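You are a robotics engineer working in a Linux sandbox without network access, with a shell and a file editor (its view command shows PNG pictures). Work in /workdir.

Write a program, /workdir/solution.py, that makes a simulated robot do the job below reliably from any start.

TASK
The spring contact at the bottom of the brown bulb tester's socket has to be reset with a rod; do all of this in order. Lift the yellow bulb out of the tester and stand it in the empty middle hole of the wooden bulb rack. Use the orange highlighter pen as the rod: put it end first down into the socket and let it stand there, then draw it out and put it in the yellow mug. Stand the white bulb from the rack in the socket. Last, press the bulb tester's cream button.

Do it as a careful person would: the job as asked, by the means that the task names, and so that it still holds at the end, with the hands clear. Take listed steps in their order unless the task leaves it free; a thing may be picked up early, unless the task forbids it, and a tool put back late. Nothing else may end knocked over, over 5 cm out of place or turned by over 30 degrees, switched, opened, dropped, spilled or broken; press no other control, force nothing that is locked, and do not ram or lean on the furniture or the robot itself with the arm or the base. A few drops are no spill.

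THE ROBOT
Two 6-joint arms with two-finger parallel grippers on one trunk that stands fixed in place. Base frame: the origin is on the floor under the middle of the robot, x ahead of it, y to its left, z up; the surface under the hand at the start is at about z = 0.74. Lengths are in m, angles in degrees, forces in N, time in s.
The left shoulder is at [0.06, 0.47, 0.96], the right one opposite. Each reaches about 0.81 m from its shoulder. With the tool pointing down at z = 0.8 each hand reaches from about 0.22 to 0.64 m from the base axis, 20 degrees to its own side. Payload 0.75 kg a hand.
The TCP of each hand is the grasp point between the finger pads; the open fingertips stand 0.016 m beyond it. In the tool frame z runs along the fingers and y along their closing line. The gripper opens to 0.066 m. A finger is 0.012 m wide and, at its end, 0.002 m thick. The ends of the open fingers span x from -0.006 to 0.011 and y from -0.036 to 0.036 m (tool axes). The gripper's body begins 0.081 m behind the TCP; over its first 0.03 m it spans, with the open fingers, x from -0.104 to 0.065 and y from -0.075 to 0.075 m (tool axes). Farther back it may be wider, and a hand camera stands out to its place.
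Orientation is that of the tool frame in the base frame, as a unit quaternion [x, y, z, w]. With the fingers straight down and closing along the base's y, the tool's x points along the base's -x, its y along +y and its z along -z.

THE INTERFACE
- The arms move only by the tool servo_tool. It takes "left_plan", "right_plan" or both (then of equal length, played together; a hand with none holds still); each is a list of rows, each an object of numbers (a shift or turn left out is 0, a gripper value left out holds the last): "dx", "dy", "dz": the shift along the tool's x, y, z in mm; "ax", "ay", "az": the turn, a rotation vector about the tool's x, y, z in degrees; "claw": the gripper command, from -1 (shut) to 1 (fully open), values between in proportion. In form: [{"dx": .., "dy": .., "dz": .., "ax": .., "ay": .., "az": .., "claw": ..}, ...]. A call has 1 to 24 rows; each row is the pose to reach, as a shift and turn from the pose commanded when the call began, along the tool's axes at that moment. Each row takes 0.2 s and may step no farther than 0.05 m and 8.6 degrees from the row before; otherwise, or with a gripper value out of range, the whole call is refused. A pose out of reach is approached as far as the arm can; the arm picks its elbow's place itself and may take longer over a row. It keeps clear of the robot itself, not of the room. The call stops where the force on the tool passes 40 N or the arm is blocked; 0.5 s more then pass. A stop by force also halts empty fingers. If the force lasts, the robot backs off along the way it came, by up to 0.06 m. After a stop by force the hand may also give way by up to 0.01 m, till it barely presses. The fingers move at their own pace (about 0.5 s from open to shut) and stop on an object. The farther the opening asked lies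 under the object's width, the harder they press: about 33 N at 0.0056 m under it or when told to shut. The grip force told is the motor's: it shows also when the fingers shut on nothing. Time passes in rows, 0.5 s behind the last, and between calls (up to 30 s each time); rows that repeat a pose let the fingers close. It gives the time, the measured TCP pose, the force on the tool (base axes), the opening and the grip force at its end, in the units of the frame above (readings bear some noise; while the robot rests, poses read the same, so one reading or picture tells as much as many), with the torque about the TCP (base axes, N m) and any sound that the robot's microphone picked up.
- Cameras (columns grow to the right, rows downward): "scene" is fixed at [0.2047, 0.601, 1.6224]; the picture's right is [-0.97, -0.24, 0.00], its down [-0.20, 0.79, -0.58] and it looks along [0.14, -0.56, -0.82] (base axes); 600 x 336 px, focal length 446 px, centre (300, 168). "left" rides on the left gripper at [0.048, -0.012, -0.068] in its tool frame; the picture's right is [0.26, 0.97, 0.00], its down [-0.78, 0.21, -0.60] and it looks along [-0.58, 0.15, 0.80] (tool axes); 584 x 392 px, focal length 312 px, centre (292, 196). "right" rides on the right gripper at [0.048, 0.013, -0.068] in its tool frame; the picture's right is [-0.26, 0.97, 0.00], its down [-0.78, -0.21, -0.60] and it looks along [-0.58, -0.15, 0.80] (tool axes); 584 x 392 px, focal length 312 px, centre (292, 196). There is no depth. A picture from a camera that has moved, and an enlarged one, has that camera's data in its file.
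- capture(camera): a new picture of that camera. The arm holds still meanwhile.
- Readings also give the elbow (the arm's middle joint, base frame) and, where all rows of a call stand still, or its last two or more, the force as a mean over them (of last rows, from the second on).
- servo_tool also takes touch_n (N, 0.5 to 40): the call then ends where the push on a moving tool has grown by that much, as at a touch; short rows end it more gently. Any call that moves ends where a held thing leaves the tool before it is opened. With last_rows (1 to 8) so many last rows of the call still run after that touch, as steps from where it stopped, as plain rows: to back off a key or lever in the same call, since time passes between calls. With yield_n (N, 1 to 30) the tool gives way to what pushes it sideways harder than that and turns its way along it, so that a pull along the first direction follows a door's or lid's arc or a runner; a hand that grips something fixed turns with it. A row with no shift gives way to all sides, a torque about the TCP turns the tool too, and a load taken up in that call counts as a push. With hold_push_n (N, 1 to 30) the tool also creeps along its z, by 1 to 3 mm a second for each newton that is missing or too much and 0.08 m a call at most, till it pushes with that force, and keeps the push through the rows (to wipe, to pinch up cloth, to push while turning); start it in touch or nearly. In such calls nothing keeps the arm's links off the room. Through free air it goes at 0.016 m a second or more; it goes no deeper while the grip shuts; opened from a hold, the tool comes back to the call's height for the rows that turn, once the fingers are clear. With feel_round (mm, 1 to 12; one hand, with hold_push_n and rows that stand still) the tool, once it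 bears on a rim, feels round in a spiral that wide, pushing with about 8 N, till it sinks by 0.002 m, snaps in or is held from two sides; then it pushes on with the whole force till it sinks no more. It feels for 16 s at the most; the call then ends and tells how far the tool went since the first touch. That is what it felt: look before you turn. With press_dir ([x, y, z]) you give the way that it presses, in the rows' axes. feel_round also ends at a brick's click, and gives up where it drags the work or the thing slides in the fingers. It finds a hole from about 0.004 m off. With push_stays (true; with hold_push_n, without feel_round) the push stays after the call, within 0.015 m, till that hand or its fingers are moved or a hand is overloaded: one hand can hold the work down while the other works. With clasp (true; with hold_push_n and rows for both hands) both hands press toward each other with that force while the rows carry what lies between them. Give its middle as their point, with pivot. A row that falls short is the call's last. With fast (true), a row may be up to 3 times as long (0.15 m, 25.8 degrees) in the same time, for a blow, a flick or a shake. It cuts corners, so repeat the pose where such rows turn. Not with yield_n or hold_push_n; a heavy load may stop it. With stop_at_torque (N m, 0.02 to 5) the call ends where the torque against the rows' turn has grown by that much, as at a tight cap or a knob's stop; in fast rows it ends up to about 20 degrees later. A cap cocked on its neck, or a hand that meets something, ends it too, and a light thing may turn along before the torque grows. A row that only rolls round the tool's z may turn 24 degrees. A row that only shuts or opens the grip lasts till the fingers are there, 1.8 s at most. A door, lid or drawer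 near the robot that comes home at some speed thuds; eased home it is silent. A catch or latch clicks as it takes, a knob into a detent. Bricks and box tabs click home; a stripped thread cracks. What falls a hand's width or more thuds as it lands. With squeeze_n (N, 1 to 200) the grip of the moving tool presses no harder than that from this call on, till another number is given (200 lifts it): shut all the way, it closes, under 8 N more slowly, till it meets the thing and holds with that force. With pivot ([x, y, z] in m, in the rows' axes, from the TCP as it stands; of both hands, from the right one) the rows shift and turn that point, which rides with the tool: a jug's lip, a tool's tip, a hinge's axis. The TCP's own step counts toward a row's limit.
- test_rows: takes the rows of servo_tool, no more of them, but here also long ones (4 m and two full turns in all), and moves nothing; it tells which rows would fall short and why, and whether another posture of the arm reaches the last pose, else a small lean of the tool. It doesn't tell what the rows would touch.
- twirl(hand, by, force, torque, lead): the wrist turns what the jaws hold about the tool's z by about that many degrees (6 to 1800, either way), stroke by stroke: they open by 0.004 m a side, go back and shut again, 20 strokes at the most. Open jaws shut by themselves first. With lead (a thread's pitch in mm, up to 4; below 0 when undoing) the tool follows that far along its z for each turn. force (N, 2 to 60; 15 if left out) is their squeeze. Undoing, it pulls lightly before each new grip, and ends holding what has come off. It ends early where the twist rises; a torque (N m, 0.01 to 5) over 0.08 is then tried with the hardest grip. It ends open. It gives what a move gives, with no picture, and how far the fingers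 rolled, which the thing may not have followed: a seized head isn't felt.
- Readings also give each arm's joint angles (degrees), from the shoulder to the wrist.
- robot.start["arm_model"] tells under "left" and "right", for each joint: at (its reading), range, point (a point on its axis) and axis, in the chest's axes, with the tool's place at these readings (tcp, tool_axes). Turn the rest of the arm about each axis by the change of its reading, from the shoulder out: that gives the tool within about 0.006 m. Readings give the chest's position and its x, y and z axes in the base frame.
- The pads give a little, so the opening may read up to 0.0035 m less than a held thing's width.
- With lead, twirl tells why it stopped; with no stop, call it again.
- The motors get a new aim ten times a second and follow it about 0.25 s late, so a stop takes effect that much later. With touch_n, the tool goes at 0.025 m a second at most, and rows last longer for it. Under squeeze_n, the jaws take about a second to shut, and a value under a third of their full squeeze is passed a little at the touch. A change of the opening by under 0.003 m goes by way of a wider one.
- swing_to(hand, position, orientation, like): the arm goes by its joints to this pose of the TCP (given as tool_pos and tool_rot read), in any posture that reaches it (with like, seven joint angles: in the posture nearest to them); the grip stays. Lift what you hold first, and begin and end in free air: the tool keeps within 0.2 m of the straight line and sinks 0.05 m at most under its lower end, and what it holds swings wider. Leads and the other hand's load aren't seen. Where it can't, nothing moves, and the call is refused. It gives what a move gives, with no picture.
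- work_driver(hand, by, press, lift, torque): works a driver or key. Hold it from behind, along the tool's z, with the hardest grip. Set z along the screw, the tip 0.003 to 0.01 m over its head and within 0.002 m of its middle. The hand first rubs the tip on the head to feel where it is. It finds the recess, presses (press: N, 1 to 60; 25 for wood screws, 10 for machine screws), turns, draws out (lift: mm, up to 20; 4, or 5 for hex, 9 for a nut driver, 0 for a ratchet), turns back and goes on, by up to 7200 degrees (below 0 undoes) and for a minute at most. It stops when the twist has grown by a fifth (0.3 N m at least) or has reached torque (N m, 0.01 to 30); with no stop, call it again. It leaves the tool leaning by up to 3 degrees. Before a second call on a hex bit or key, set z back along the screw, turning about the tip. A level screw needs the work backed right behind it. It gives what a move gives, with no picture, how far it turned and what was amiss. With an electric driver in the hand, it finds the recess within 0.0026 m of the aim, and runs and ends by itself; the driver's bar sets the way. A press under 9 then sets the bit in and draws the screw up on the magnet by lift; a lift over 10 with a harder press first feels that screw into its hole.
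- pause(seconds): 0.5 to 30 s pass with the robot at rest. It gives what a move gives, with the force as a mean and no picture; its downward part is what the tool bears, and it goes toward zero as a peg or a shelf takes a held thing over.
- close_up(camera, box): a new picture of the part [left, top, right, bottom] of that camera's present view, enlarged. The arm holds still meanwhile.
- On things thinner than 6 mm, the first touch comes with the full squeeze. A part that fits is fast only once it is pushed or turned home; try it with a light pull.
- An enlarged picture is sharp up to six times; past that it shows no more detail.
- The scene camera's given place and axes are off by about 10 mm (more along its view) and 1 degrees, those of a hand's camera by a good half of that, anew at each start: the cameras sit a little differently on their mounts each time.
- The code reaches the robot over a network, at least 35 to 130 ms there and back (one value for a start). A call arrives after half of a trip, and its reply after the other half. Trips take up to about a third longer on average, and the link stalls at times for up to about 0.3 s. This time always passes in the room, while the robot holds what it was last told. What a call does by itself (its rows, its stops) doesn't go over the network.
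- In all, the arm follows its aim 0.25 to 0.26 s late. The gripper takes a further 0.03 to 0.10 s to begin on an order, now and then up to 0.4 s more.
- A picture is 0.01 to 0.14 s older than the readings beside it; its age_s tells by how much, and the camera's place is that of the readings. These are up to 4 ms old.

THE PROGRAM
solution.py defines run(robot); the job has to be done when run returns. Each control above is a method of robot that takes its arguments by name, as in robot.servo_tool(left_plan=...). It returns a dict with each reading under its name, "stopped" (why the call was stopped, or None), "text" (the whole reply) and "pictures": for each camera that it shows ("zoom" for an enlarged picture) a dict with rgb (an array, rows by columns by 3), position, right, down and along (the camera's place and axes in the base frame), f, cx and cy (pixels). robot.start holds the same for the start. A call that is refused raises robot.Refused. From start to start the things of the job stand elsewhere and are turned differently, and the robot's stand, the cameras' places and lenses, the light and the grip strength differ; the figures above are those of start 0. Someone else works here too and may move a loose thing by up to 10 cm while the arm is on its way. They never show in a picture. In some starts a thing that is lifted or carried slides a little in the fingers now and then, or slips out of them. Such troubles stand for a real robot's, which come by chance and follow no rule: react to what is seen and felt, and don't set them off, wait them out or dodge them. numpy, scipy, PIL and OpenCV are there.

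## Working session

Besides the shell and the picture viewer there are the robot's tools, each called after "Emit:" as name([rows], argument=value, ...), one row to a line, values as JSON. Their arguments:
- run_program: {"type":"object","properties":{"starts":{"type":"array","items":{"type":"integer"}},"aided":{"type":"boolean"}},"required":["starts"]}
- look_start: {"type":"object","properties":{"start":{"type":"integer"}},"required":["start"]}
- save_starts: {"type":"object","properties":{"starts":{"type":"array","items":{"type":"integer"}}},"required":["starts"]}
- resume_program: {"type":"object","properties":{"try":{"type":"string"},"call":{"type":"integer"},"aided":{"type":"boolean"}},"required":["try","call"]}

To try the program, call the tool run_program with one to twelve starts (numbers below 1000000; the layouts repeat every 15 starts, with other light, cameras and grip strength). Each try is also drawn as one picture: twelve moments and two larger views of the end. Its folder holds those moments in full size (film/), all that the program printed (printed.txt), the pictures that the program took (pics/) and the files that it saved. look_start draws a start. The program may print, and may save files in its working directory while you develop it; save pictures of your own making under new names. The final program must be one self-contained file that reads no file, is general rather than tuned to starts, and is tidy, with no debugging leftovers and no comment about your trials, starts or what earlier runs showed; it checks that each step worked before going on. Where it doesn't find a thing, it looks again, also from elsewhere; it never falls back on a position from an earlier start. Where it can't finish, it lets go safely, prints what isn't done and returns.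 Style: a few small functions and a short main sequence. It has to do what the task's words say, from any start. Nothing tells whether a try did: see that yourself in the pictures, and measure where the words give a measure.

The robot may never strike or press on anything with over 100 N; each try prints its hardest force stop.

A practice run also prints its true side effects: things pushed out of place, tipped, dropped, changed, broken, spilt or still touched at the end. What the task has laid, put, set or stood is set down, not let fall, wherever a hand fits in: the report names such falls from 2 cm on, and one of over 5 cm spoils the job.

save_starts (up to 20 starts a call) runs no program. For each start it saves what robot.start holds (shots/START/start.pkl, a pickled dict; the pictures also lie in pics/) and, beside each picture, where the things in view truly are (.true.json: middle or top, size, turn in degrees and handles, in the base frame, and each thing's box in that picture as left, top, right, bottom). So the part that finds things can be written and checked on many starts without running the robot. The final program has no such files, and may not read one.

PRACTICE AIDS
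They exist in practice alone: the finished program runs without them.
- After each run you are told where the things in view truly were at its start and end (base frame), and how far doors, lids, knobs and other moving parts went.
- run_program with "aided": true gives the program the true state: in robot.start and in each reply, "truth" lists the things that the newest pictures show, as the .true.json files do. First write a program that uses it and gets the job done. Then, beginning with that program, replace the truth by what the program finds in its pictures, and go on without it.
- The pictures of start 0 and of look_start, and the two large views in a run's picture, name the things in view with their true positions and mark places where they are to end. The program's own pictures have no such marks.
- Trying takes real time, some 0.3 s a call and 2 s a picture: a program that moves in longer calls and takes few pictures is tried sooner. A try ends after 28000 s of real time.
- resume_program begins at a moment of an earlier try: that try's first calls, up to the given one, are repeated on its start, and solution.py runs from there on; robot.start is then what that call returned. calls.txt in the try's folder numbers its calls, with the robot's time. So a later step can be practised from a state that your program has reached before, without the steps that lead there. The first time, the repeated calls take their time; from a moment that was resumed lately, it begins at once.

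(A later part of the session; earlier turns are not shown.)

View /workdir/view/scenes0.png

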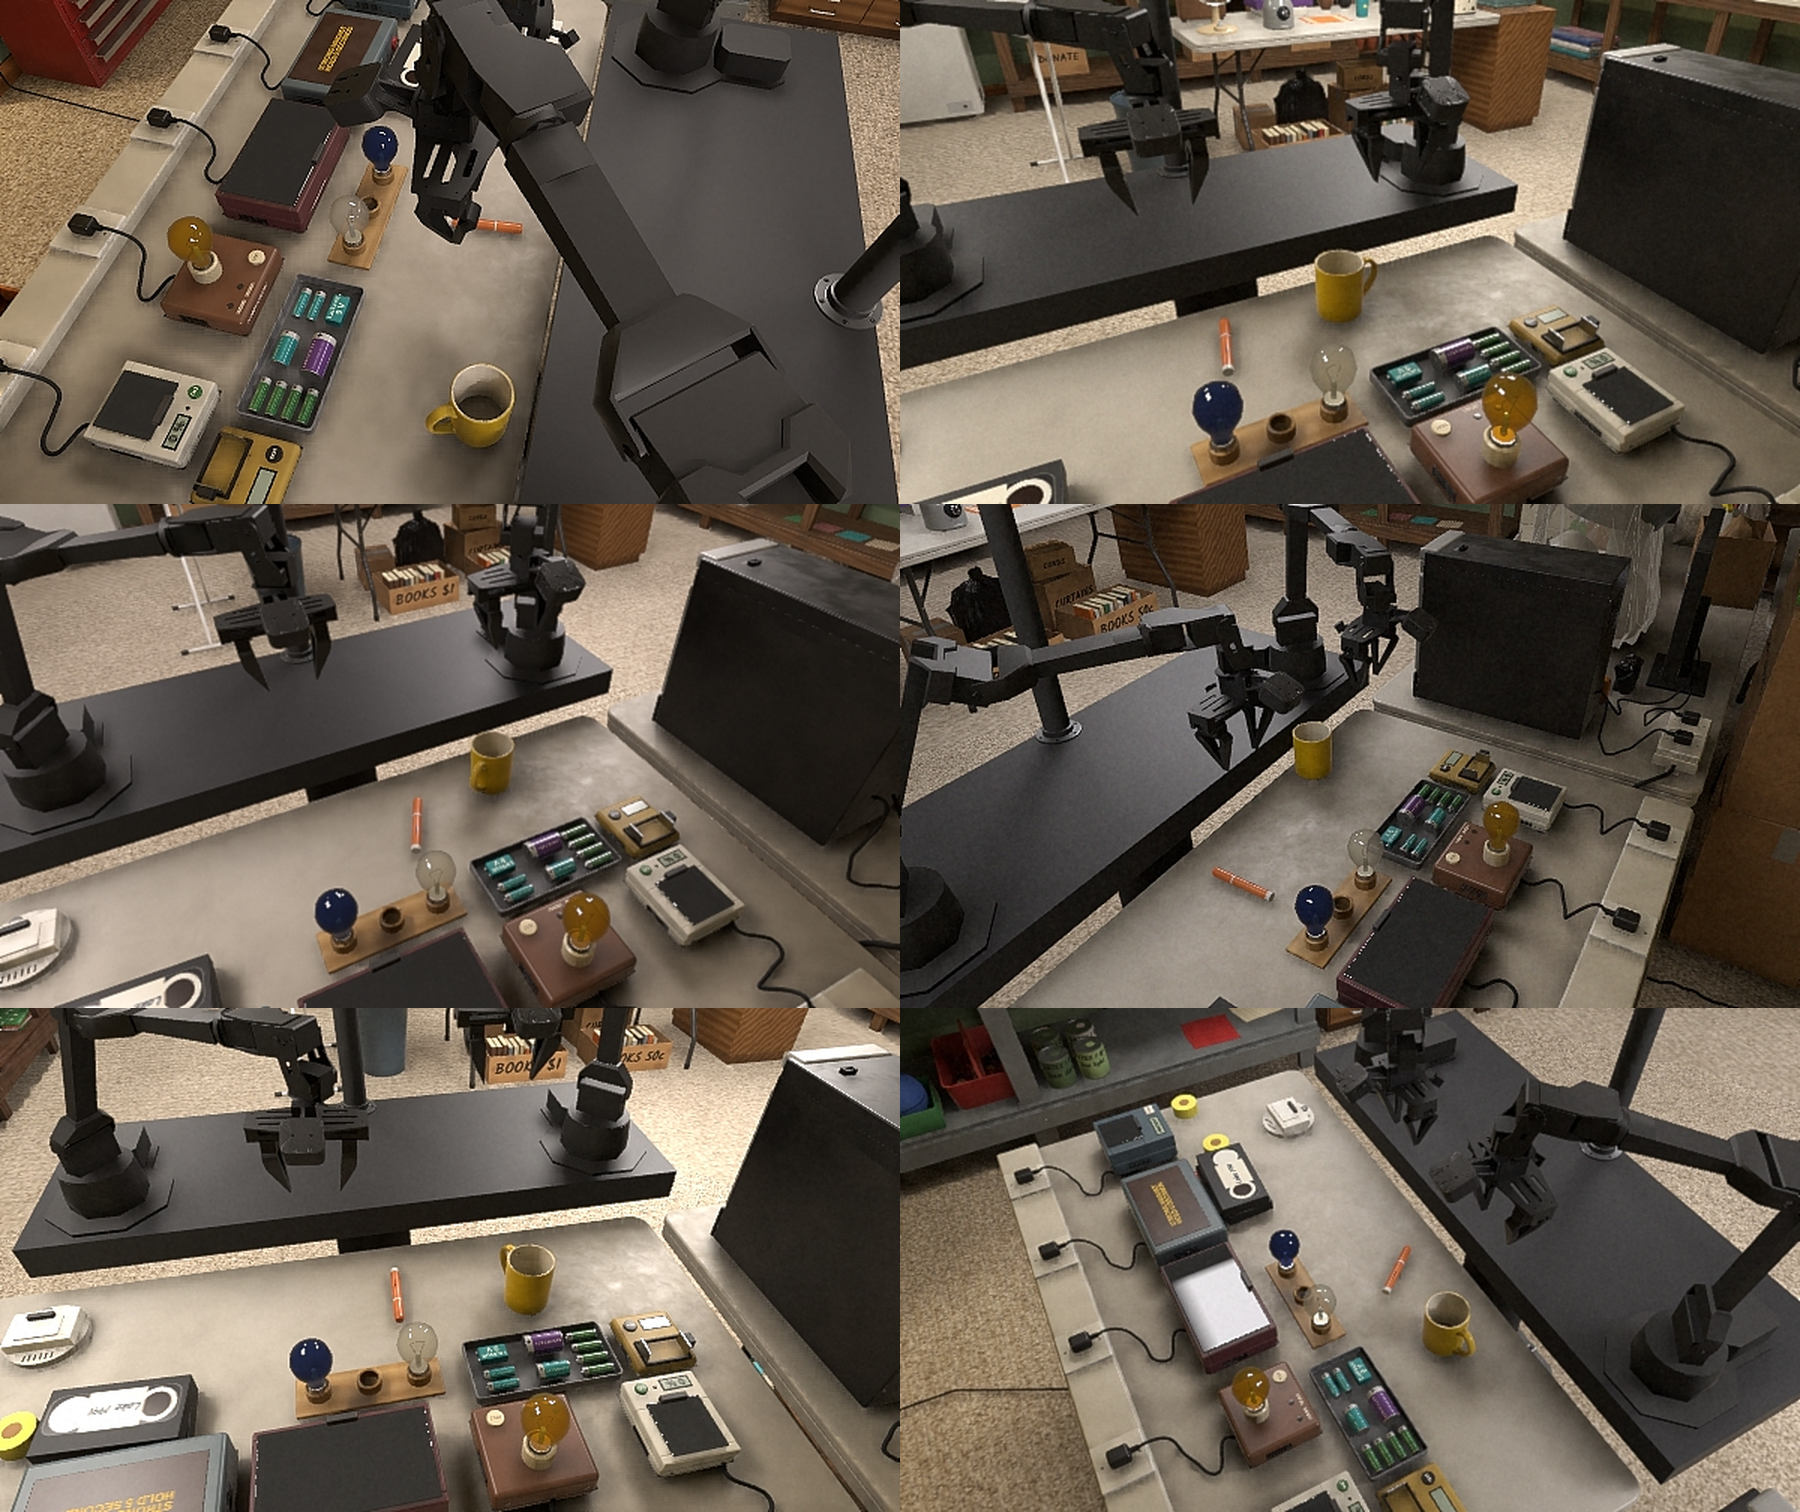

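View /workdir/view/scenes1.png

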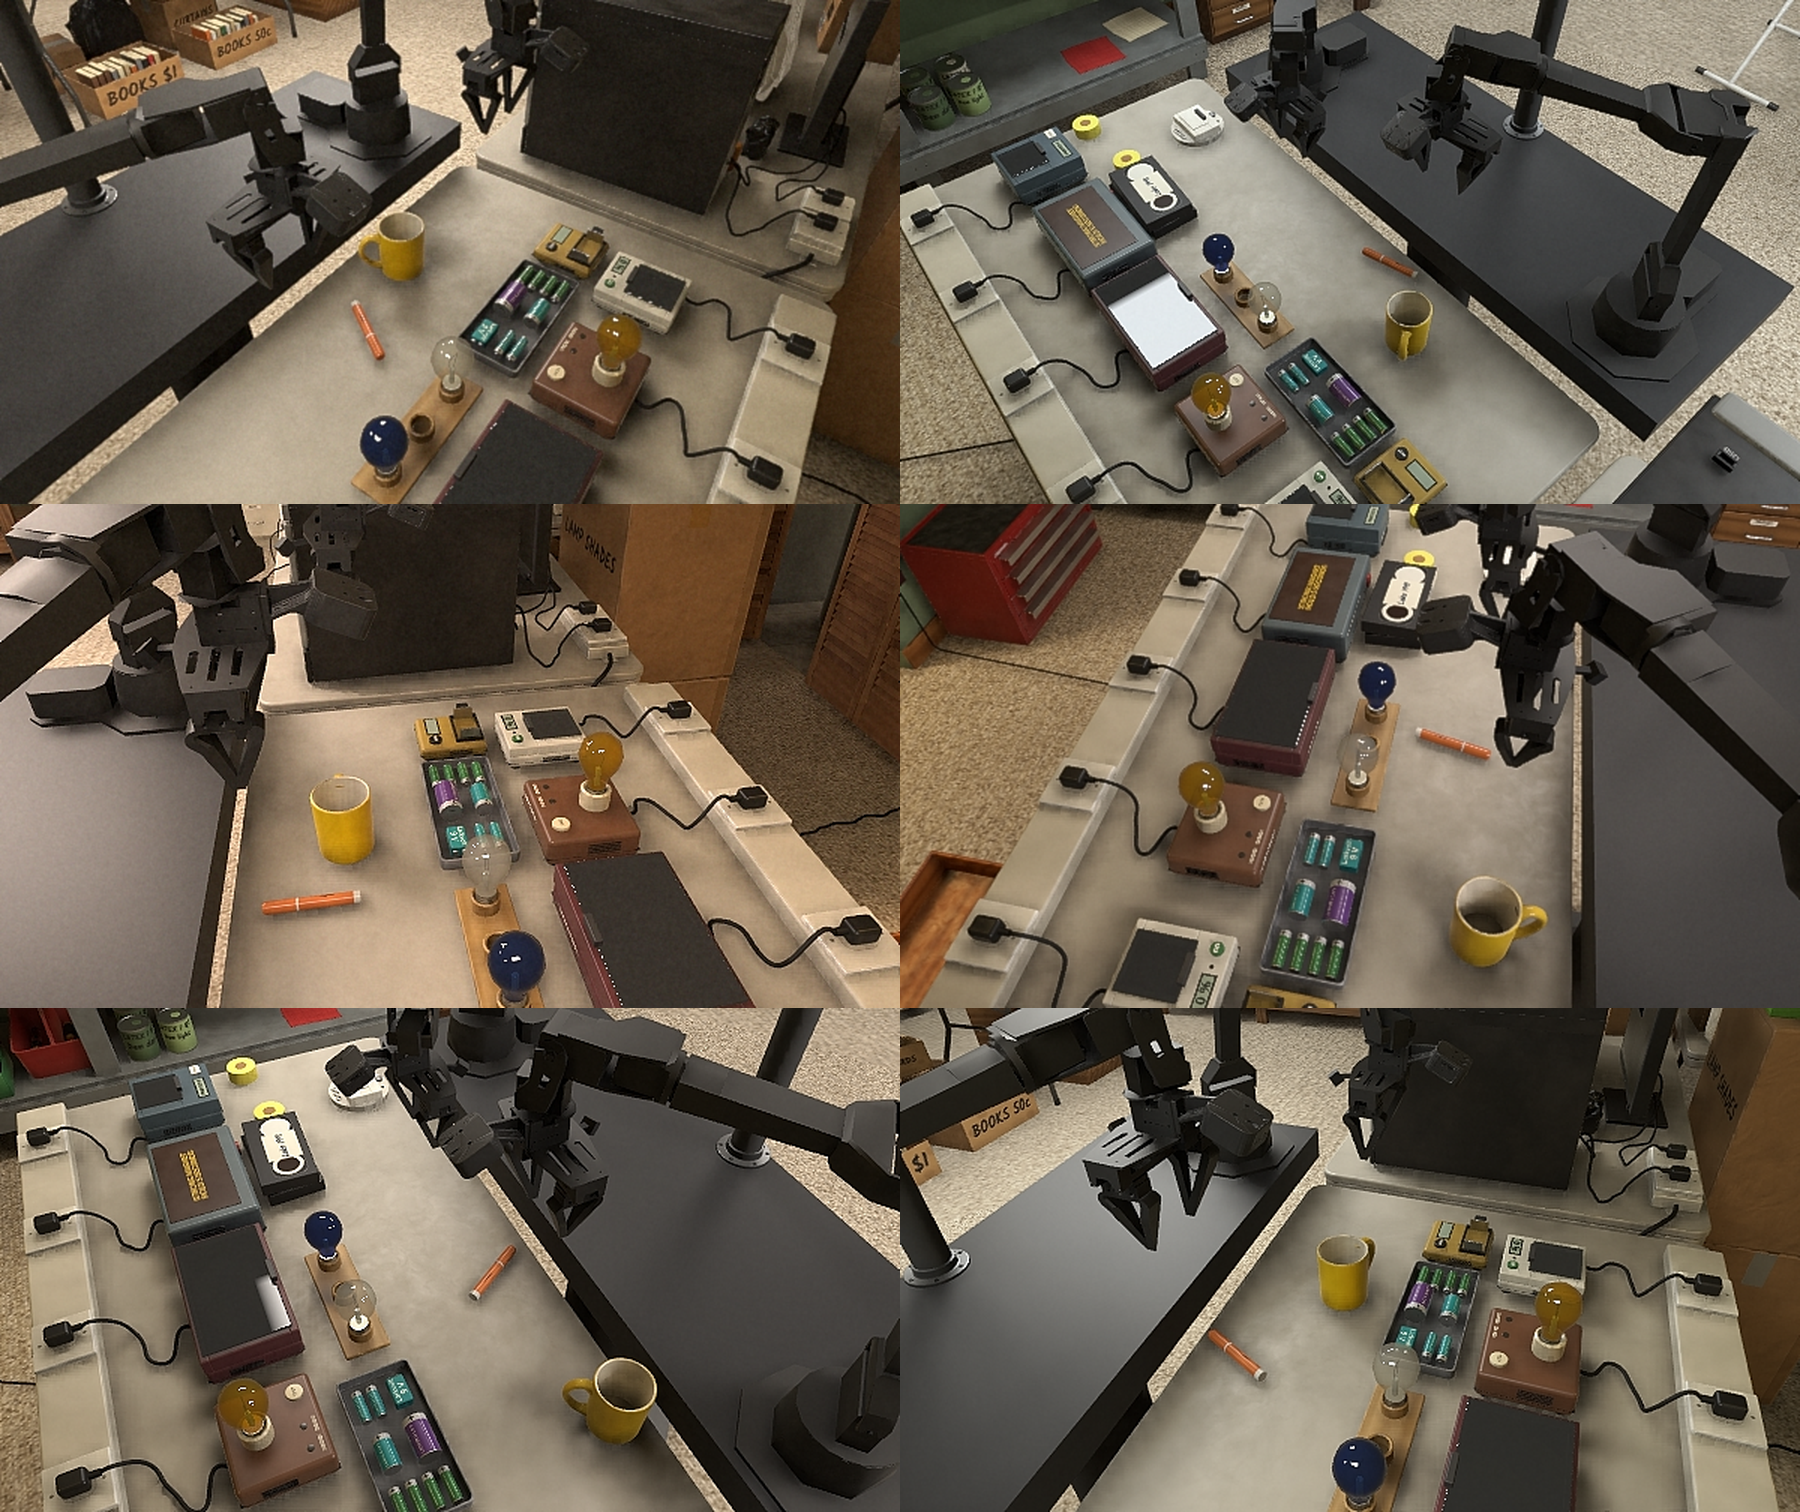

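View /workdir/view/scenes2.png

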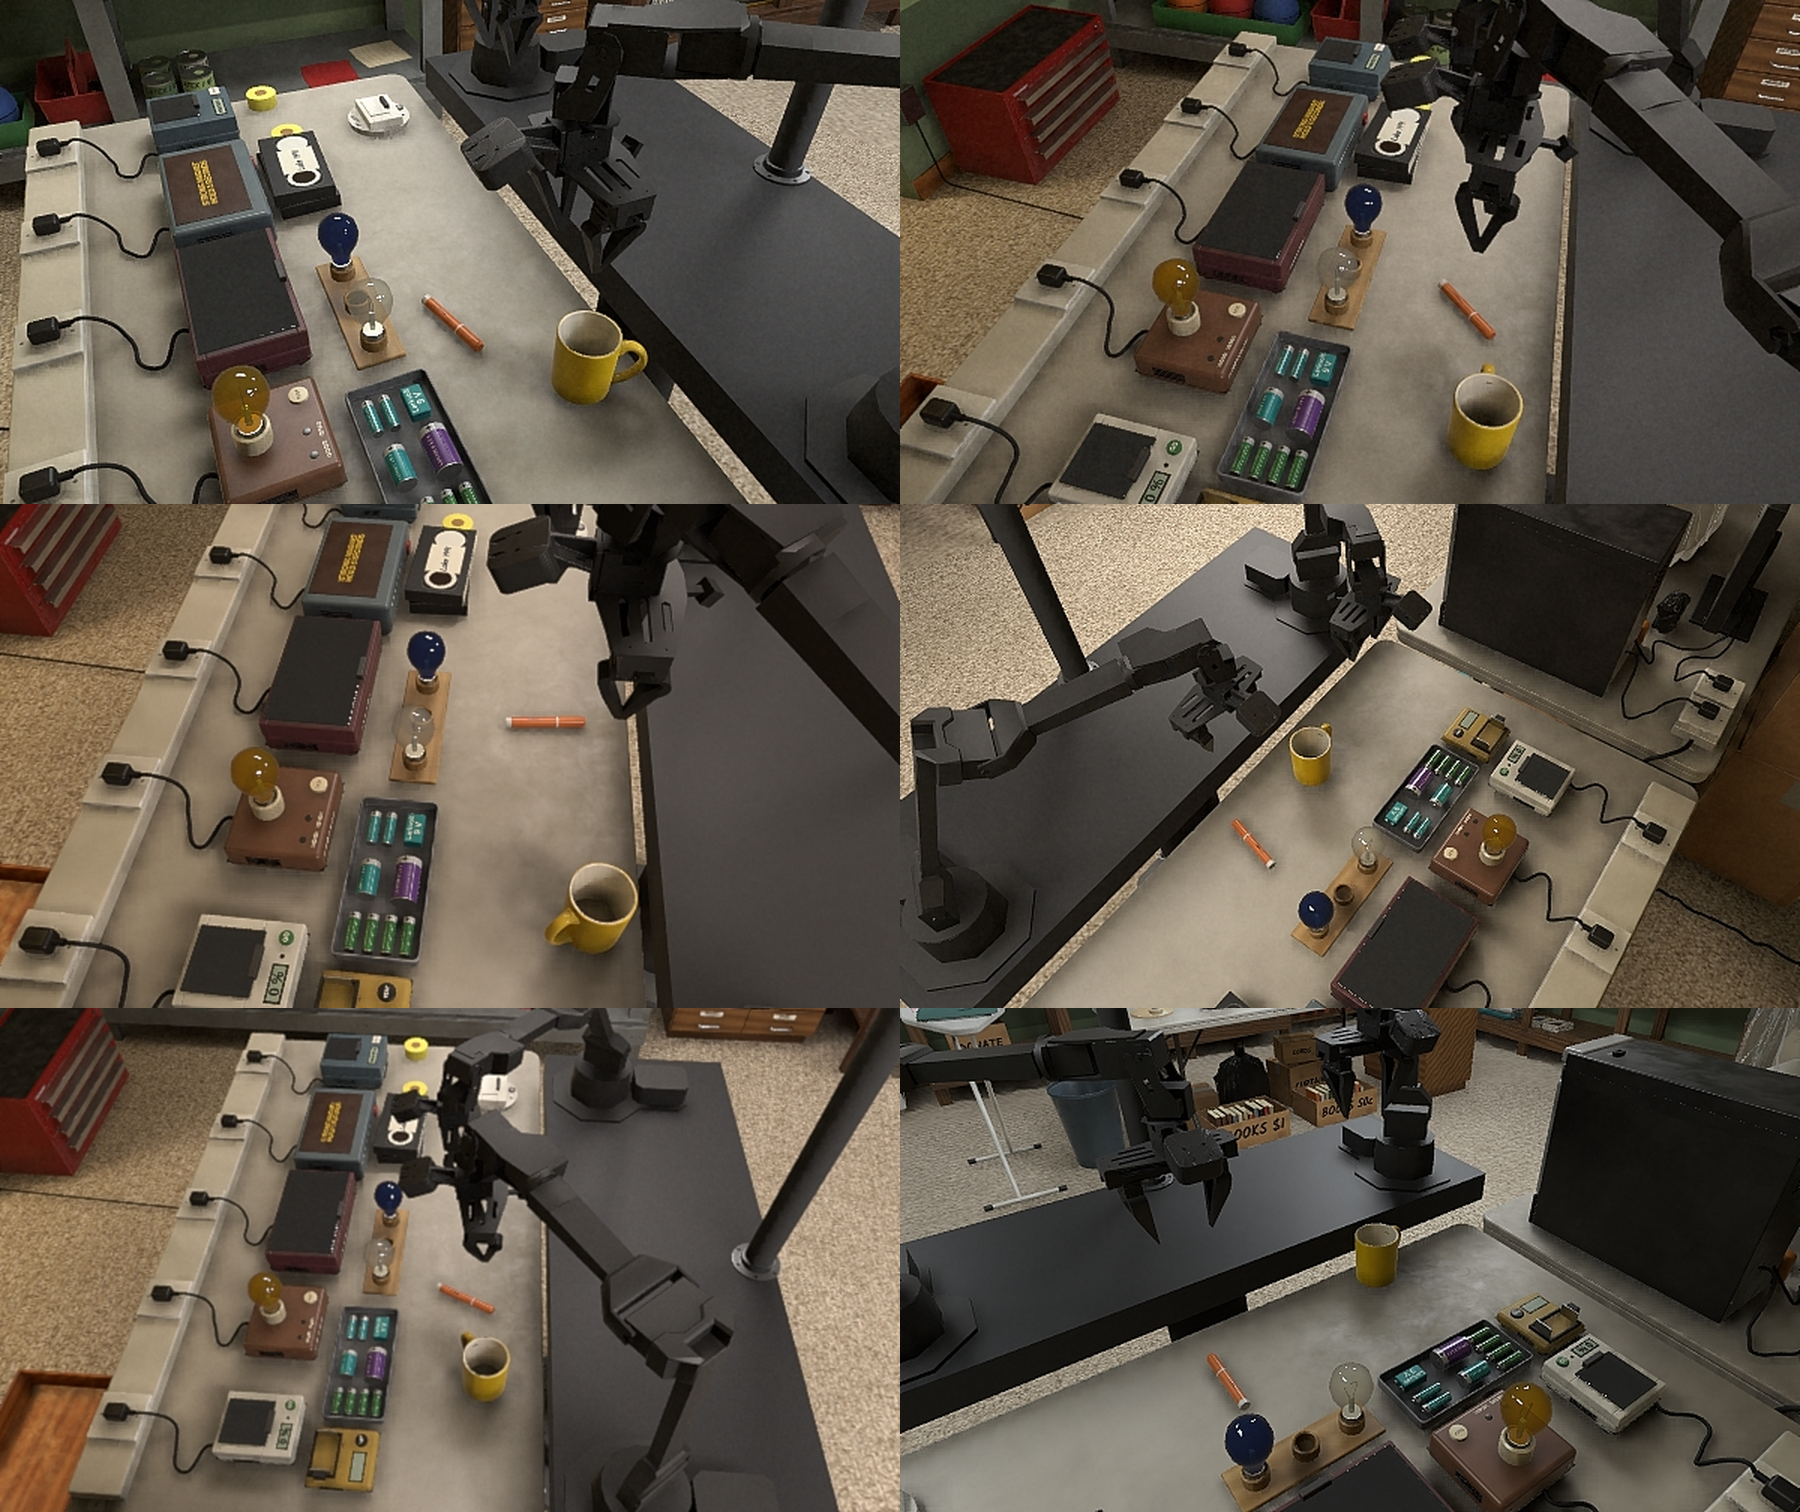

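```bash
cd /workdir; cat > truthlist.py <<'E'
import json,glob,pickle,sys
import numpy as np
def truth(s):
    T={}
    for c in ['scene','left','right']:
        for t in json.load(open(f'shots/{s}/pics/000_{c}.true.json'))['things']:
            T.setdefault(t['name'],t)
    return T
if __name__=='__main__':
  for s in range(20):
    if s==7: continue
    T=truth(s)
    d=pickle.load(open(f'shots/{s}/start.pkl','rb'))
    print('==',s,'L',d['left_tool_pos'],'R',d['right_tool_pos'],'cam',d['pictures']['scene']['position'],d['pictures']['scene']['along'],d['pictures']['scene']['f'],d['pictures']['left']['f'],d['chest position'])
    for n,t in T.items():
        if 'batter' in n: continue
        print('   ',n,t.get('centre',t.get('top')),t.get('size'),t.get('yaw'),t.get('foot_top_z'),t.get('handles',''))
E
python3 truthlist.py
```

```text
== 0 L [0.2963, 0.1951, 1.121] R [0.2814, -0.0714, 1.0473] cam [0.2047 0.601  1.6224] [ 0.1391 -0.5621 -0.8153] 446.2 312.0 [-0.0001, 0.0001, 0.96]
    yellow light bulb [0.68, 0.15, 0.849] [0.06, 0.06, 0.108] -90.0 [0.795, 0.903] 
    bulb rack middle cup [0.5, -0.05, 0.75] [0.028, 0.028] -90.0 None 
    highlighter [0.31, -0.07, 0.748] [0.122, 0.017, 0.017] -174.0 [0.74, 0.757] 
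    bulb tester socket [0.68, 0.15, 0.795] [0.028, 0.028] -90.0 None 
    mug [0.262, 0.264, 0.787] [0.116, 0.078, 0.095] 36.0 [0.74, 0.835] [[0.305, 0.295, 0.795]]
    white light bulb [0.5, 0.025, 0.804] [0.06, 0.06, 0.108] -90.0 [0.75, 0.858] 
    bulb tester test button [0.62, 0.11, 0.793] None None None [[0.62, 0.11, 0.796]]
    blue light bulb [0.5, -0.125, 0.804] [0.06, 0.06, 0.108] -90.0 [0.75, 0.858] 
    bulb rack [0.5, -0.05, 0.753] [0.22, 0.07, 0.026] -90.0 [0.74, 0.766] 
== 1 L [0.3716, 0.1919, 1.0209] R [0.3306, -0.1271, 1.0207] cam [ 1.0318 -0.2234  1.345 ] [-0.7603  0.3965 -0.5146] 402.8 312.0 [0.0001, 0.0, 0.96]
    yellow light bulb [0.68, 0.15, 0.849] [0.06, 0.06, 0.108] -90.0 [0.795, 0.903] 
    bulb rack middle cup [0.5, -0.05, 0.75] [0.028, 0.028] -90.0 None 
    highlighter [0.299, -0.061, 0.748] [0.122, 0.017, 0.017] 165.0 [0.74, 0.757] 
    bulb tester socket [0.68, 0.15, 0.795] [0.028, 0.028] -90.0 None 
    mug [0.284, 0.157, 0.787] [0.116, 0.078, 0.095] 98.0 [0.74, 0.835] [[0.277, 0.21, 0.795]]
    white light bulb [0.5, 0.025, 0.804] [0.06, 0.06, 0.108] -90.0 [0.75, 0.858] 
    bulb tester test button [0.62, 0.11, 0.793] None None None [[0.62, 0.11, 0.796]]
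    blue light bulb [0.5, -0.125, 0.804] [0.06, 0.06, 0.108] -90.0 [0.75, 0.858] 
== 2 L [0.3475, 0.2328, 1.0861] R [0.276, -0.0893, 1.0675] cam [ 0.9594 -0.1672  1.4629] [-0.6868  0.3352 -0.6449] 361.5 312.0 [-0.0001, 0.0, 0.9601]
    yellow light bulb [0.68, 0.15, 0.849] [0.06, 0.06, 0.108] -90.0 [0.795, 0.903] 
    bulb rack middle cup [0.5, -0.05, 0.75] [0.028, 0.028] -90.0 None 
    highlighter [0.332, 0.061, 0.748] [0.122, 0.017, 0.017] 155.0 [0.74, 0.757] 
    bulb tester socket [0.68, 0.15, 0.795] [0.028, 0.028] -90.0 None 
    mug [0.298, 0.221, 0.787] [0.116, 0.078, 0.095] -56.0 [0.74, 0.835] [[0.328, 0.176, 0.795]]
    white light bulb [0.5, 0.025, 0.804] [0.06, 0.06, 0.108] -90.0 [0.75, 0.858] 
    bulb tester test button [0.62, 0.11, 0.793] None None None [[0.62, 0.11, 0.796]]
    blue light bulb [0.5, -0.125, 0.804] [0.06, 0.06, 0.108] -90.0 [0.75, 0.858] 
== 3 L [0.3867, 0.227, 1.021] R [0.3443, -0.0798, 1.0198] cam [ 0.9185 -0.7107  1.5834] [-0.4284  0.7162 -0.5509] 461.6 312.0 [-0.0001, -0.0, 0.9601]
    yellow light bulb [0.68, 0.15, 0.849] [0.06, 0.06, 0.108] -90.0 [0.795, 0.903] 
    bulb rack middle cup [0.5, -0.05, 0.75] [0.028, 0.028] -90.0 None 
    highlighter [0.323, -0.084, 0.748] [0.122, 0.017, 0.017] -179.0 [0.74, 0.757] 
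    bulb tester socket [0.68, 0.15, 0.795] [0.028, 0.028] -90.0 None 
    mug [0.23, 0.282, 0.787] [0.116, 0.078, 0.095] 108.0 [0.74, 0.835] [[0.214, 0.333, 0.795]]
    white light bulb [0.5, 0.025, 0.804] [0.06, 0.06, 0.108] -90.0 [0.75, 0.858] 
    bulb tester test button [0.62, 0.11, 0.793] None None None [[0.62, 0.11, 0.796]]
    blue light bulb [0.5, -0.125, 0.804] [0.06, 0.06, 0.108] -90.0 [0.75, 0.858] 
== 4 L [0.3015, 0.1852, 1.1305] R [0.3449, -0.0797, 1.0195] cam [ 1.0049 -0.0388  1.4542] [-0.717   0.1515 -0.6805] 381.0 312.0 [-0.0, 0.0, 0.9599]
    yellow light bulb [0.68, 0.15, 0.849] [0.06, 0.06, 0.108] -90.0 [0.795, 0.903] 
    bulb rack middle cup [0.5, -0.05, 0.75] [0.028, 0.028] -90.0 None 
    highlighter [0.32, 0.016, 0.748] [0.122, 0.017, 0.017] -4.0 [0.74, 0.757] 
    bulb tester socket [0.68, 0.15, 0.795] [0.028, 0.028] -90.0 None 
    mug [0.354, 0.229, 0.787] [0.116, 0.078, 0.095] -158.0 [0.74, 0.835] [[0.305, 0.21, 0.795]]
    white light bulb [0.5, 0.025, 0.804] [0.06, 0.06, 0.108] -90.0 [0.75, 0.858] 
    bulb tester test button [0.62, 0.11, 0.793] None None None [[0.62, 0.11, 0.796]]
    blue light bulb [0.5, -0.125, 0.804] [0.06, 0.06, 0.108] -90.0 [0.75, 0.858] 
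    bulb rack [0.5, -0.05, 0.753] [0.22, 0.07, 0.026] -90.0 [0.74, 0.766] 
    tape rewinder lid [0.654, -0.09, 0.811] None None None [[0.594, -0.09, 0.818]]
    tape rewinder [0.655, -0.09, 0.774] [0.23, 0.14, 0.068] -90.0 [0.74, 0.808] 
    video tape [0.505, -0.395, 0.777] [0.187, 0.103, 0.025] -93.0 [0.765, 0.79] 
== 5 L [0.3169, 0.2737, 1.1266] R [0.2893, -0.0249, 1.0671] cam [0.8002 0.7524 1.8104] [-0.3126 -0.555  -0.7709] 461.6 312.0 [0.0001, -0.0001, 0.96]
    yellow light bulb [0.68, 0.2, 0.849] [0.06, 0.06, 0.108] -90.0 [0.795, 0.903] 
    bulb rack middle cup [0.5, 0.0, 0.75] [0.028, 0.028] -90.0 None 
    highlighter [0.306, 0.024, 0.748] [0.122, 0.017, 0.017] -142.0 [0.74, 0.757] 
    bulb tester socket [0.68, 0.2, 0.795] [0.028, 0.028] -90.0 None 
    mug [0.312, 0.22, 0.787] [0.116, 0.078, 0.095] 95.0 [0.74, 0.835] [[0.307, 0.273, 0.795]]
    white light bulb [0.5, 0.075, 0.804] [0.06, 0.06, 0.108] -90.0 [0.75, 0.858] 
    bulb tester test button [0.62, 0.16, 0.793] None None None [[0.62, 0.16, 0.796]]
    blue light bulb [0.5, -0.075, 0.804] [0.06, 0.06, 0.108] -90.0 [0.75, 0.858] 
    bulb rack [0.5, 0.0, 0.753] [0.22, 0.07, 0.026] -90.0 [0.74, 0.766] 
== 6 L [0.408, 0.327, 1.0555] R [0.3519, -0.0417, 1.0194] cam [ 0.7533 -0.356   1.4842] [-0.393   0.6385 -0.6618] 398.2 312.0 [-0.0001, 0.0, 0.9601]
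    yellow light bulb [0.68, 0.2, 0.849] [0.06, 0.06, 0.108] -90.0 [0.795, 0.903] 
    bulb rack middle cup [0.5, 0.0, 0.75] [0.028, 0.028] -90.0 None 
    highlighter [0.324, 0.099, 0.748] [0.122, 0.017, 0.017] -31.0 [0.74, 0.757] 
    bulb tester socket [0.68, 0.2, 0.795] [0.028, 0.028] -90.0 None 
    mug [0.268, 0.239, 0.787] [0.116, 0.078, 0.095] -129.0 [0.74, 0.835] [[0.234, 0.197, 0.795]]
    white light bulb [0.5, 0.075, 0.804] [0.06, 0.06, 0.108] -90.0 [0.75, 0.858] 
    bulb tester test button [0.62, 0.16, 0.793] None None None [[0.62, 0.16, 0.796]]
    blue light bulb [0.5, -0.075, 0.804] [0.06, 0.06, 0.108] -90.0 [0.75, 0.858] 
    bulb rack [0.5, 0.0, 0.753] [0.22, 0.07, 0.026] -90.0 [0.74, 0.766] 
== 8 L [0.2874, 0.2082, 1.1294] R [0.3381, -0.1054, 1.0197] cam [0.8687 0.699  1.8045] [-0.4159 -0.5026 -0.7579] 461.6 312.0 [-0.0001, -0.0001, 0.96]
    yellow light bulb [0.68, 0.15, 0.849] [0.06, 0.06, 0.108] -90.0 [0.795, 0.903] 
    bulb rack middle cup [0.5, -0.05, 0.75] [0.028, 0.028] -90.0 None 
    highlighter [0.227, 0.054, 0.748] [0.122, 0.017, 0.017] -72.0 [0.74, 0.757] 
    bulb tester socket [0.68, 0.15, 0.795] [0.028, 0.028] -90.0 None 
    mug [0.336, 0.215, 0.787] [0.116, 0.078, 0.095] 40.0 [0.74, 0.835] [[0.377, 0.25, 0.795]]
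    white light bulb [0.5, 0.025, 0.804] [0.06, 0.06, 0.108] -90.0 [0.75, 0.858] 
    bulb tester test button [0.62, 0.11, 0.793] None None None [[0.62, 0.11, 0.796]]
    blue light bulb [0.5, -0.125, 0.804] [0.06, 0.06, 0.108] -90.0 [0.75, 0.858] 
    bulb rack [0.5, -0.05, 0.753] [0.22, 0.07, 0.026] -90.0 [0.74, 0.766] 
    tape rewinder lid [0.654, -0.09, 0.811] None None None [[0.594, -0.09, 0.818]]
    tape rewinder [0.655, -0.09, 0.774] [0.23, 0.14, 0.068] -90.0 [0.74, 0.808] 
    video tape [0.505, -0.395, 0.777] [0.187, 0.103, 0.025] -93.0 [0.765, 0.79] 
== 9 L [0.3554, 0.2215, 1.0722] R [0.2756, -0.0898, 1.0913] cam [ 0.3608 -0.5673  1.4096] [ 0.1104  0.8117 -0.5735] 461.6 312.0 [-0.0, 0.0002, 0.9602]
    yellow light bulb [0.68, 0.15, 0.849] [0.06, 0.06, 0.108] -90.0 [0.795, 0.903] 
    bulb rack middle cup [0.5, -0.05, 0.75] [0.028, 0.028] -90.0 None 
    highlighter [0.284, 0.067, 0.748] [0.122, 0.017, 0.017] -180.0 [0.74, 0.757] 
    bulb tester socket [0.68, 0.15, 0.795] [0.028, 0.028] -90.0 None 
    mug [0.331, 0.19, 0.787] [0.116, 0.078, 0.095] 92.0 [0.74, 0.835] [[0.33, 0.243, 0.795]]
    white light bulb [0.5, 0.025, 0.804] [0.06, 0.06, 0.108] -90.0 [0.75, 0.858] 
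    bulb tester test button [0.62, 0.11, 0.793] None None None [[0.62, 0.11, 0.796]]
    blue light bulb [0.5, -0.125, 0.804] [0.06, 0.06, 0.108] -90.0 [0.75, 0.858] 
== 10 L [0.3152, 0.1615, 1.0644] R [0.3395, -0.1019, 1.02] cam [0.3817 0.6231 1.5677] [ 0.1215 -0.6154 -0.7788] 461.6 312.0 [0.0, 0.0001, 0.96]
    yellow light bulb [0.68, 0.15, 0.849] [0.06, 0.06, 0.108] -90.0 [0.795, 0.903] 
    bulb rack middle cup [0.5, -0.05, 0.75] [0.028, 0.028] -90.0 None 
    highlighter [0.37, -0.09, 0.748] [0.122, 0.017, 0.017] 167.0 [0.74, 0.757] 
    bulb tester socket [0.68, 0.15, 0.795] [0.028, 0.028] -90.0 None 
    mug [0.282, 0.224, 0.787] [0.116, 0.078, 0.095] -169.0 [0.74, 0.835] [[0.23, 0.213, 0.795]]
    white light bulb [0.5, 0.025, 0.804] [0.06, 0.06, 0.108] -90.0 [0.75, 0.858] 
    bulb tester test button [0.62, 0.11, 0.793] None None None [[0.62, 0.11, 0.796]]
    blue light bulb [0.5, -0.125, 0.804] [0.06, 0.06, 0.108] -90.0 [0.75, 0.858] 
    bulb rack [0.5, -0.05, 0.753] [0.22, 0.07, 0.026] -90.0 [0.74, 0.766] 
    tape rewinder lid [0.654, -0.09, 0.811] None None None [[0.594, -0.09, 0.818]]
== 11 L [0.3071, 0.1766, 1.0804] R [0.3471, -0.071, 1.0195] cam [0.6253 0.6022 1.6051] [-0.2619 -0.5819 -0.77  ] 461.6 312.0 [0.0001, -0.0, 0.9602]
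    yellow light bulb [0.68, 0.15, 0.849] [0.06, 0.06, 0.108] -90.0 [0.795, 0.903] 
    bulb rack middle cup [0.5, -0.05, 0.75] [0.028, 0.028] -90.0 None 
    highlighter [0.265, 0.001, 0.748] [0.122, 0.017, 0.017] -148.0 [0.74, 0.757] 
    bulb tester socket [0.68, 0.15, 0.795] [0.028, 0.028] -90.0 None 
    mug [0.246, 0.29, 0.787] [0.116, 0.078, 0.095] -34.0 [0.74, 0.835] [[0.29, 0.26, 0.795]]
    white light bulb [0.5, 0.025, 0.804] [0.06, 0.06, 0.108] -90.0 [0.75, 0.858] 
    bulb tester test button [0.62, 0.11, 0.793] None None None [[0.62, 0.11, 0.796]]
    blue light bulb [0.5, -0.125, 0.804] [0.06, 0.06, 0.108] -90.0 [0.75, 0.858] 
    bulb rack [0.5, -0.05, 0.753] [0.22, 0.07, 0.026] -90.0 [0.74, 0.766] 
    tape rewinder lid [0.654, -0.09, 0.811] None None None [[0.594, -0.09, 0.818]]
== 12 L [0.4059, 0.2411, 1.021] R [0.2828, -0.0626, 1.0672] cam [ 0.6251 -0.4834  1.4199] [-0.2438  0.7627 -0.5991] 416.5 312.0 [0.0, -0.0001, 0.96]
    yellow light bulb [0.68, 0.15, 0.849] [0.06, 0.06, 0.108] -90.0 [0.795, 0.903] 
    bulb rack middle cup [0.5, -0.05, 0.75] [0.028, 0.028] -90.0 None 
    highlighter [0.255, 0.049, 0.748] [0.122, 0.017, 0.017] 153.0 [0.74, 0.757] 
    bulb tester socket [0.68, 0.15, 0.795] [0.028, 0.028] -90.0 None 
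    mug [0.368, 0.242, 0.787] [0.116, 0.078, 0.095] 69.0 [0.74, 0.835] [[0.387, 0.292, 0.795]]
    white light bulb [0.5, 0.025, 0.804] [0.06, 0.06, 0.108] -90.0 [0.75, 0.858] 
    bulb tester test button [0.62, 0.11, 0.793] None None None [[0.62, 0.11, 0.796]]
== 13 L [0.3473, 0.2334, 1.0428] R [0.2737, -0.096, 1.0879] cam [0.6626 0.6499 1.4673] [-0.2885 -0.7061 -0.6467] 461.6 312.0 [-0.0001, 0.0002, 0.96]
    yellow light bulb [0.68, 0.15, 0.849] [0.06, 0.06, 0.108] -90.0 [0.795, 0.903] 
    bulb rack middle cup [0.5, -0.05, 0.75] [0.028, 0.028] -90.0 None 
    highlighter [0.387, 0.032, 0.748] [0.122, 0.017, 0.017] 106.0 [0.74, 0.757] 
    bulb tester socket [0.68, 0.15, 0.795] [0.028, 0.028] -90.0 None 
    mug [0.257, 0.198, 0.787] [0.116, 0.078, 0.095] 149.0 [0.74, 0.835] [[0.211, 0.226, 0.795]]
    white light bulb [0.5, 0.025, 0.804] [0.06, 0.06, 0.108] -90.0 [0.75, 0.858] 
    bulb tester test button [0.62, 0.11, 0.793] None None None [[0.62, 0.11, 0.796]]
== 14 L [0.3107, 0.1705, 1.0884] R [0.3461, -0.0743, 1.0202] cam [0.32   0.6818 1.5093] [ 0.183  -0.6941 -0.6962] 461.6 312.0 [0.0, 0.0001, 0.9602]
    yellow light bulb [0.68, 0.15, 0.849] [0.06, 0.06, 0.108] -90.0 [0.795, 0.903] 
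    bulb rack middle cup [0.5, -0.05, 0.75] [0.028, 0.028] -90.0 None 
    highlighter [0.314, -0.023, 0.748] [0.122, 0.017, 0.017] 135.0 [0.74, 0.757] 
    bulb tester socket [0.68, 0.15, 0.795] [0.028, 0.028] -90.0 None 
    mug [0.271, 0.176, 0.787] [0.116, 0.078, 0.095] -86.0 [0.74, 0.835] [[0.274, 0.123, 0.795]]
    white light bulb [0.5, 0.025, 0.804] [0.06, 0.06, 0.108] -90.0 [0.75, 0.858] 
    bulb tester test button [0.62, 0.11, 0.793] None None None [[0.62, 0.11, 0.796]]
    blue light bulb [0.5, -0.125, 0.804] [0.06, 0.06, 0.108] -90.0 [0.75, 0.858] 
    bulb rack [0.5, -0.05, 0.753] [0.22, 0.07, 0.026] -90.0 [0.74, 0.766] 
    tape rewinder lid [0.654, -0.09, 0.811] None None None [[0.594, -0.09, 0.818]]
    tape rewinder [0.655, -0.09, 0.774] [0.23, 0.14, 0.068] -90.0 [0.74, 0.808] 
== 15 L [0.2892, 0.2055, 1.1493] R [0.3351, -0.1142, 1.0203] cam [0.3957 0.6388 1.6032] [ 0.0663 -0.5961 -0.8002] 461.6 312.0 [0.0, -0.0, 0.96]
    yellow light bulb [0.68, 0.15, 0.849] [0.06, 0.06, 0.108] -90.0 [0.795, 0.903] 
    bulb rack middle cup [0.5, -0.05, 0.75] [0.028, 0.028] -90.0 None 
    highlighter [0.31, -0.07, 0.748] [0.122, 0.017, 0.017] -174.0 [0.74, 0.757] 
    bulb tester socket [0.68, 0.15, 0.795] [0.028, 0.028] -90.0 None 
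    mug [0.261, 0.264, 0.787] [0.116, 0.078, 0.095] 36.0 [0.74, 0.835] [[0.305, 0.295, 0.795]]
    white light bulb [0.5, 0.025, 0.804] [0.06, 0.06, 0.108] -90.0 [0.75, 0.858] 
    bulb tester test button [0.62, 0.11, 0.793] None None None [[0.62, 0.11, 0.796]]
    blue light bulb [0.5, -0.125, 0.804] [0.06, 0.06, 0.108] -90.0 [0.75, 0.858] 
    bulb rack [0.5, -0.05, 0.753] [0.22, 0.07, 0.026] -90.0 [0.74, 0.766] 
    tape rewinder lid [0.654, -0.09, 0.811] None None None [[0.594, -0.09, 0.818]]
    video tape [0.505, -0.395, 0.777] [0.187, 0.103, 0.025] -93.0 [0.765, 0.79] 
    tape rewinder [0.655, -0.09, 0.774] [0.23, 0.14, 0.068] -90.0 [0.74, 0.808] 
== 16 L [0.3397, 0.245, 1.0445] R [0.2852, -0.0523, 1.0544] cam [ 0.8188 -0.4624  1.8783] [-0.3529  0.4898 -0.7972] 461.6 312.0 [0.0001, 0.0, 0.9599]
    yellow light bulb [0.68, 0.15, 0.849] [0.06, 0.06, 0.108] -90.0 [0.795, 0.903] 
    bulb rack middle cup [0.5, -0.05, 0.75] [0.028, 0.028] -90.0 None 
    highlighter [0.299, -0.061, 0.748] [0.122, 0.017, 0.017] 165.0 [0.74, 0.757] 
    bulb tester socket [0.68, 0.15, 0.795] [0.028, 0.028] -90.0 None 
    mug [0.284, 0.157, 0.787] [0.116, 0.078, 0.095] 98.0 [0.74, 0.835] [[0.277, 0.21, 0.795]]
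    white light bulb [0.5, 0.025, 0.804] [0.06, 0.06, 0.108] -90.0 [0.75, 0.858] 
    bulb tester test button [0.62, 0.11, 0.793] None None None [[0.62, 0.11, 0.796]]
    blue light bulb [0.5, -0.125, 0.804] [0.06, 0.06, 0.108] -90.0 [0.75, 0.858] 
== 17 L [0.304, 0.1816, 1.093] R [0.3515, -0.0423, 1.0187] cam [0.3095 0.8234 1.8673] [ 0.0416 -0.61   -0.7913] 461.6 312.0 [-0.0001, 0.0002, 0.9599]
    yellow light bulb [0.68, 0.15, 0.849] [0.06, 0.06, 0.108] -90.0 [0.795, 0.903] 
    bulb rack middle cup [0.5, -0.05, 0.75] [0.028, 0.028] -90.0 None 
    highlighter [0.332, 0.061, 0.748] [0.122, 0.017, 0.017] 155.0 [0.74, 0.757] 
    bulb tester socket [0.68, 0.15, 0.795] [0.028, 0.028] -90.0 None 
    mug [0.298, 0.221, 0.787] [0.116, 0.078, 0.095] -56.0 [0.74, 0.835] [[0.328, 0.177, 0.795]]
    white light bulb [0.5, 0.025, 0.804] [0.06, 0.06, 0.108] -90.0 [0.75, 0.858] 
    bulb tester test button [0.62, 0.11, 0.793] None None None [[0.62, 0.11, 0.796]]
    blue light bulb [0.5, -0.125, 0.804] [0.06, 0.06, 0.108] -90.0 [0.75, 0.858] 
    bulb rack [0.5, -0.05, 0.753] [0.22, 0.07, 0.026] -90.0 [0.74, 0.766] 
    tape rewinder lid [0.654, -0.09, 0.811] None None None [[0.594, -0.09, 0.818]]
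    tape rewinder [0.655, -0.09, 0.774] [0.23, 0.14, 0.068] -90.0 [0.74, 0.808] 
== 18 L [0.2983, 0.1924, 1.1165] R [0.3357, -0.1112, 1.0442] cam [ 0.9435 -0.2658  1.4094] [-0.6655  0.4771 -0.5739] 383.4 312.0 [-0.0001, -0.0001, 0.96]
    yellow light bulb [0.68, 0.15, 0.849] [0.06, 0.06, 0.108] -90.0 [0.795, 0.903] 
    bulb rack middle cup [0.5, -0.05, 0.75] [0.028, 0.028] -90.0 None 
    highlighter [0.323, -0.084, 0.748] [0.122, 0.017, 0.017] -179.0 [0.74, 0.757] 
    bulb tester socket [0.68, 0.15, 0.795] [0.028, 0.028] -90.0 None 
    mug [0.23, 0.282, 0.787] [0.116, 0.078, 0.095] 108.0 [0.74, 0.835] [[0.214, 0.333, 0.795]]
    white light bulb [0.5, 0.025, 0.804] [0.06, 0.06, 0.108] -90.0 [0.75, 0.858] 
    bulb tester test button [0.62, 0.11, 0.793] None None None [[0.62, 0.11, 0.796]]
    blue light bulb [0.5, -0.125, 0.804] [0.06, 0.06, 0.108] -90.0 [0.75, 0.858] 
    bulb rack [0.5, -0.05, 0.753] [0.22, 0.07, 0.026] -90.0 [0.74, 0.766] 
    tape rewinder lid [0.654, -0.09, 0.811] None None None [[0.594, -0.09, 0.818]]
    tape rewinder [0.655, -0.09, 0.774] [0.23, 0.14, 0.068] -90.0 [0.74, 0.808] 
== 19 L [0.3363, 0.2485, 1.1112] R [0.35, -0.0532, 1.0188] cam [ 0.8526 -0.379   1.3984] [-0.5326  0.6142 -0.5823] 397.5 312.0 [-0.0, 0.0001, 0.96]
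    yellow light bulb [0.68, 0.15, 0.849] [0.06, 0.06, 0.108] -90.0 [0.795, 0.903] 
    bulb rack middle cup [0.5, -0.05, 0.75] [0.028, 0.028] -90.0 None 
    highlighter [0.32, 0.016, 0.748] [0.122, 0.017, 0.017] -4.0 [0.74, 0.757] 
    bulb tester socket [0.68, 0.15, 0.795] [0.028, 0.028] -90.0 None 
    mug [0.354, 0.229, 0.787] [0.116, 0.078, 0.095] -158.0 [0.74, 0.835] [[0.305, 0.21, 0.795]]
    white light bulb [0.5, 0.025, 0.804] [0.06, 0.06, 0.108] -90.0 [0.75, 0.858] 
    bulb tester test button [0.62, 0.11, 0.793] None None None [[0.62, 0.11, 0.796]]
    blue light bulb [0.5, -0.125, 0.804] [0.06, 0.06, 0.108] -90.0 [0.75, 0.858] 
    bulb rack [0.5, -0.05, 0.753] [0.22, 0.07, 0.026] -90.0 [0.74, 0.766] 
    tape rewinder lid [0.654, -0.09, 0.811] None None None [[0.594, -0.09, 0.818]]
```

```bash
cd /workdir; cat > solution.py <<'E'
import numpy as np, os, sys
def proj(p, X):
    d = np.array(X) - p['position']
    z = d @ p['along']
    return np.array([p['cx'] + p['f'] * (d @ p['right']) / z, p['cy'] + p['f'] * (d @ p['down']) / z])
def run(robot):
    print(os.getcwd(), os.listdir('.'), sys.path)
    print([a for a in dir(robot) if not a.startswith('_')])
    T = {t['name']: t for t in robot.start['truth']} if isinstance(robot.start['truth'], list) else robot.start['truth']
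    print(T.keys())
    p = robot.start['pictures']['scene']
    for X in ([0.68,0.15,0.84],[0.5,0.025,0.8],[0.5,-0.05,0.77],[0.31,0.0,0.75]):
        u, v = proj(p, X)
        r = robot.close_up(camera='scene', box=[int(u-50), int(v-40), int(u+50), int(v+40)])
        print({k: (v if k != 'rgb' else v.shape) for k, v in r['pictures']['zoom'].items()}, list(r.keys()), list(r['pictures']))
    r = robot.servo_tool(left_plan=[{'dz': 10}])
    print(r['text'], list(r['pictures']))
    r = robot.test_rows(left_plan=[{'dx': -600}])
    print(r)
    r = robot.capture(camera='left')
    print(r['text'], list(r['pictures']))
    r = robot.pause(seconds=0.5)
    print(r['text'], list(r['pictures']))
E
```

```text
(no output)
```

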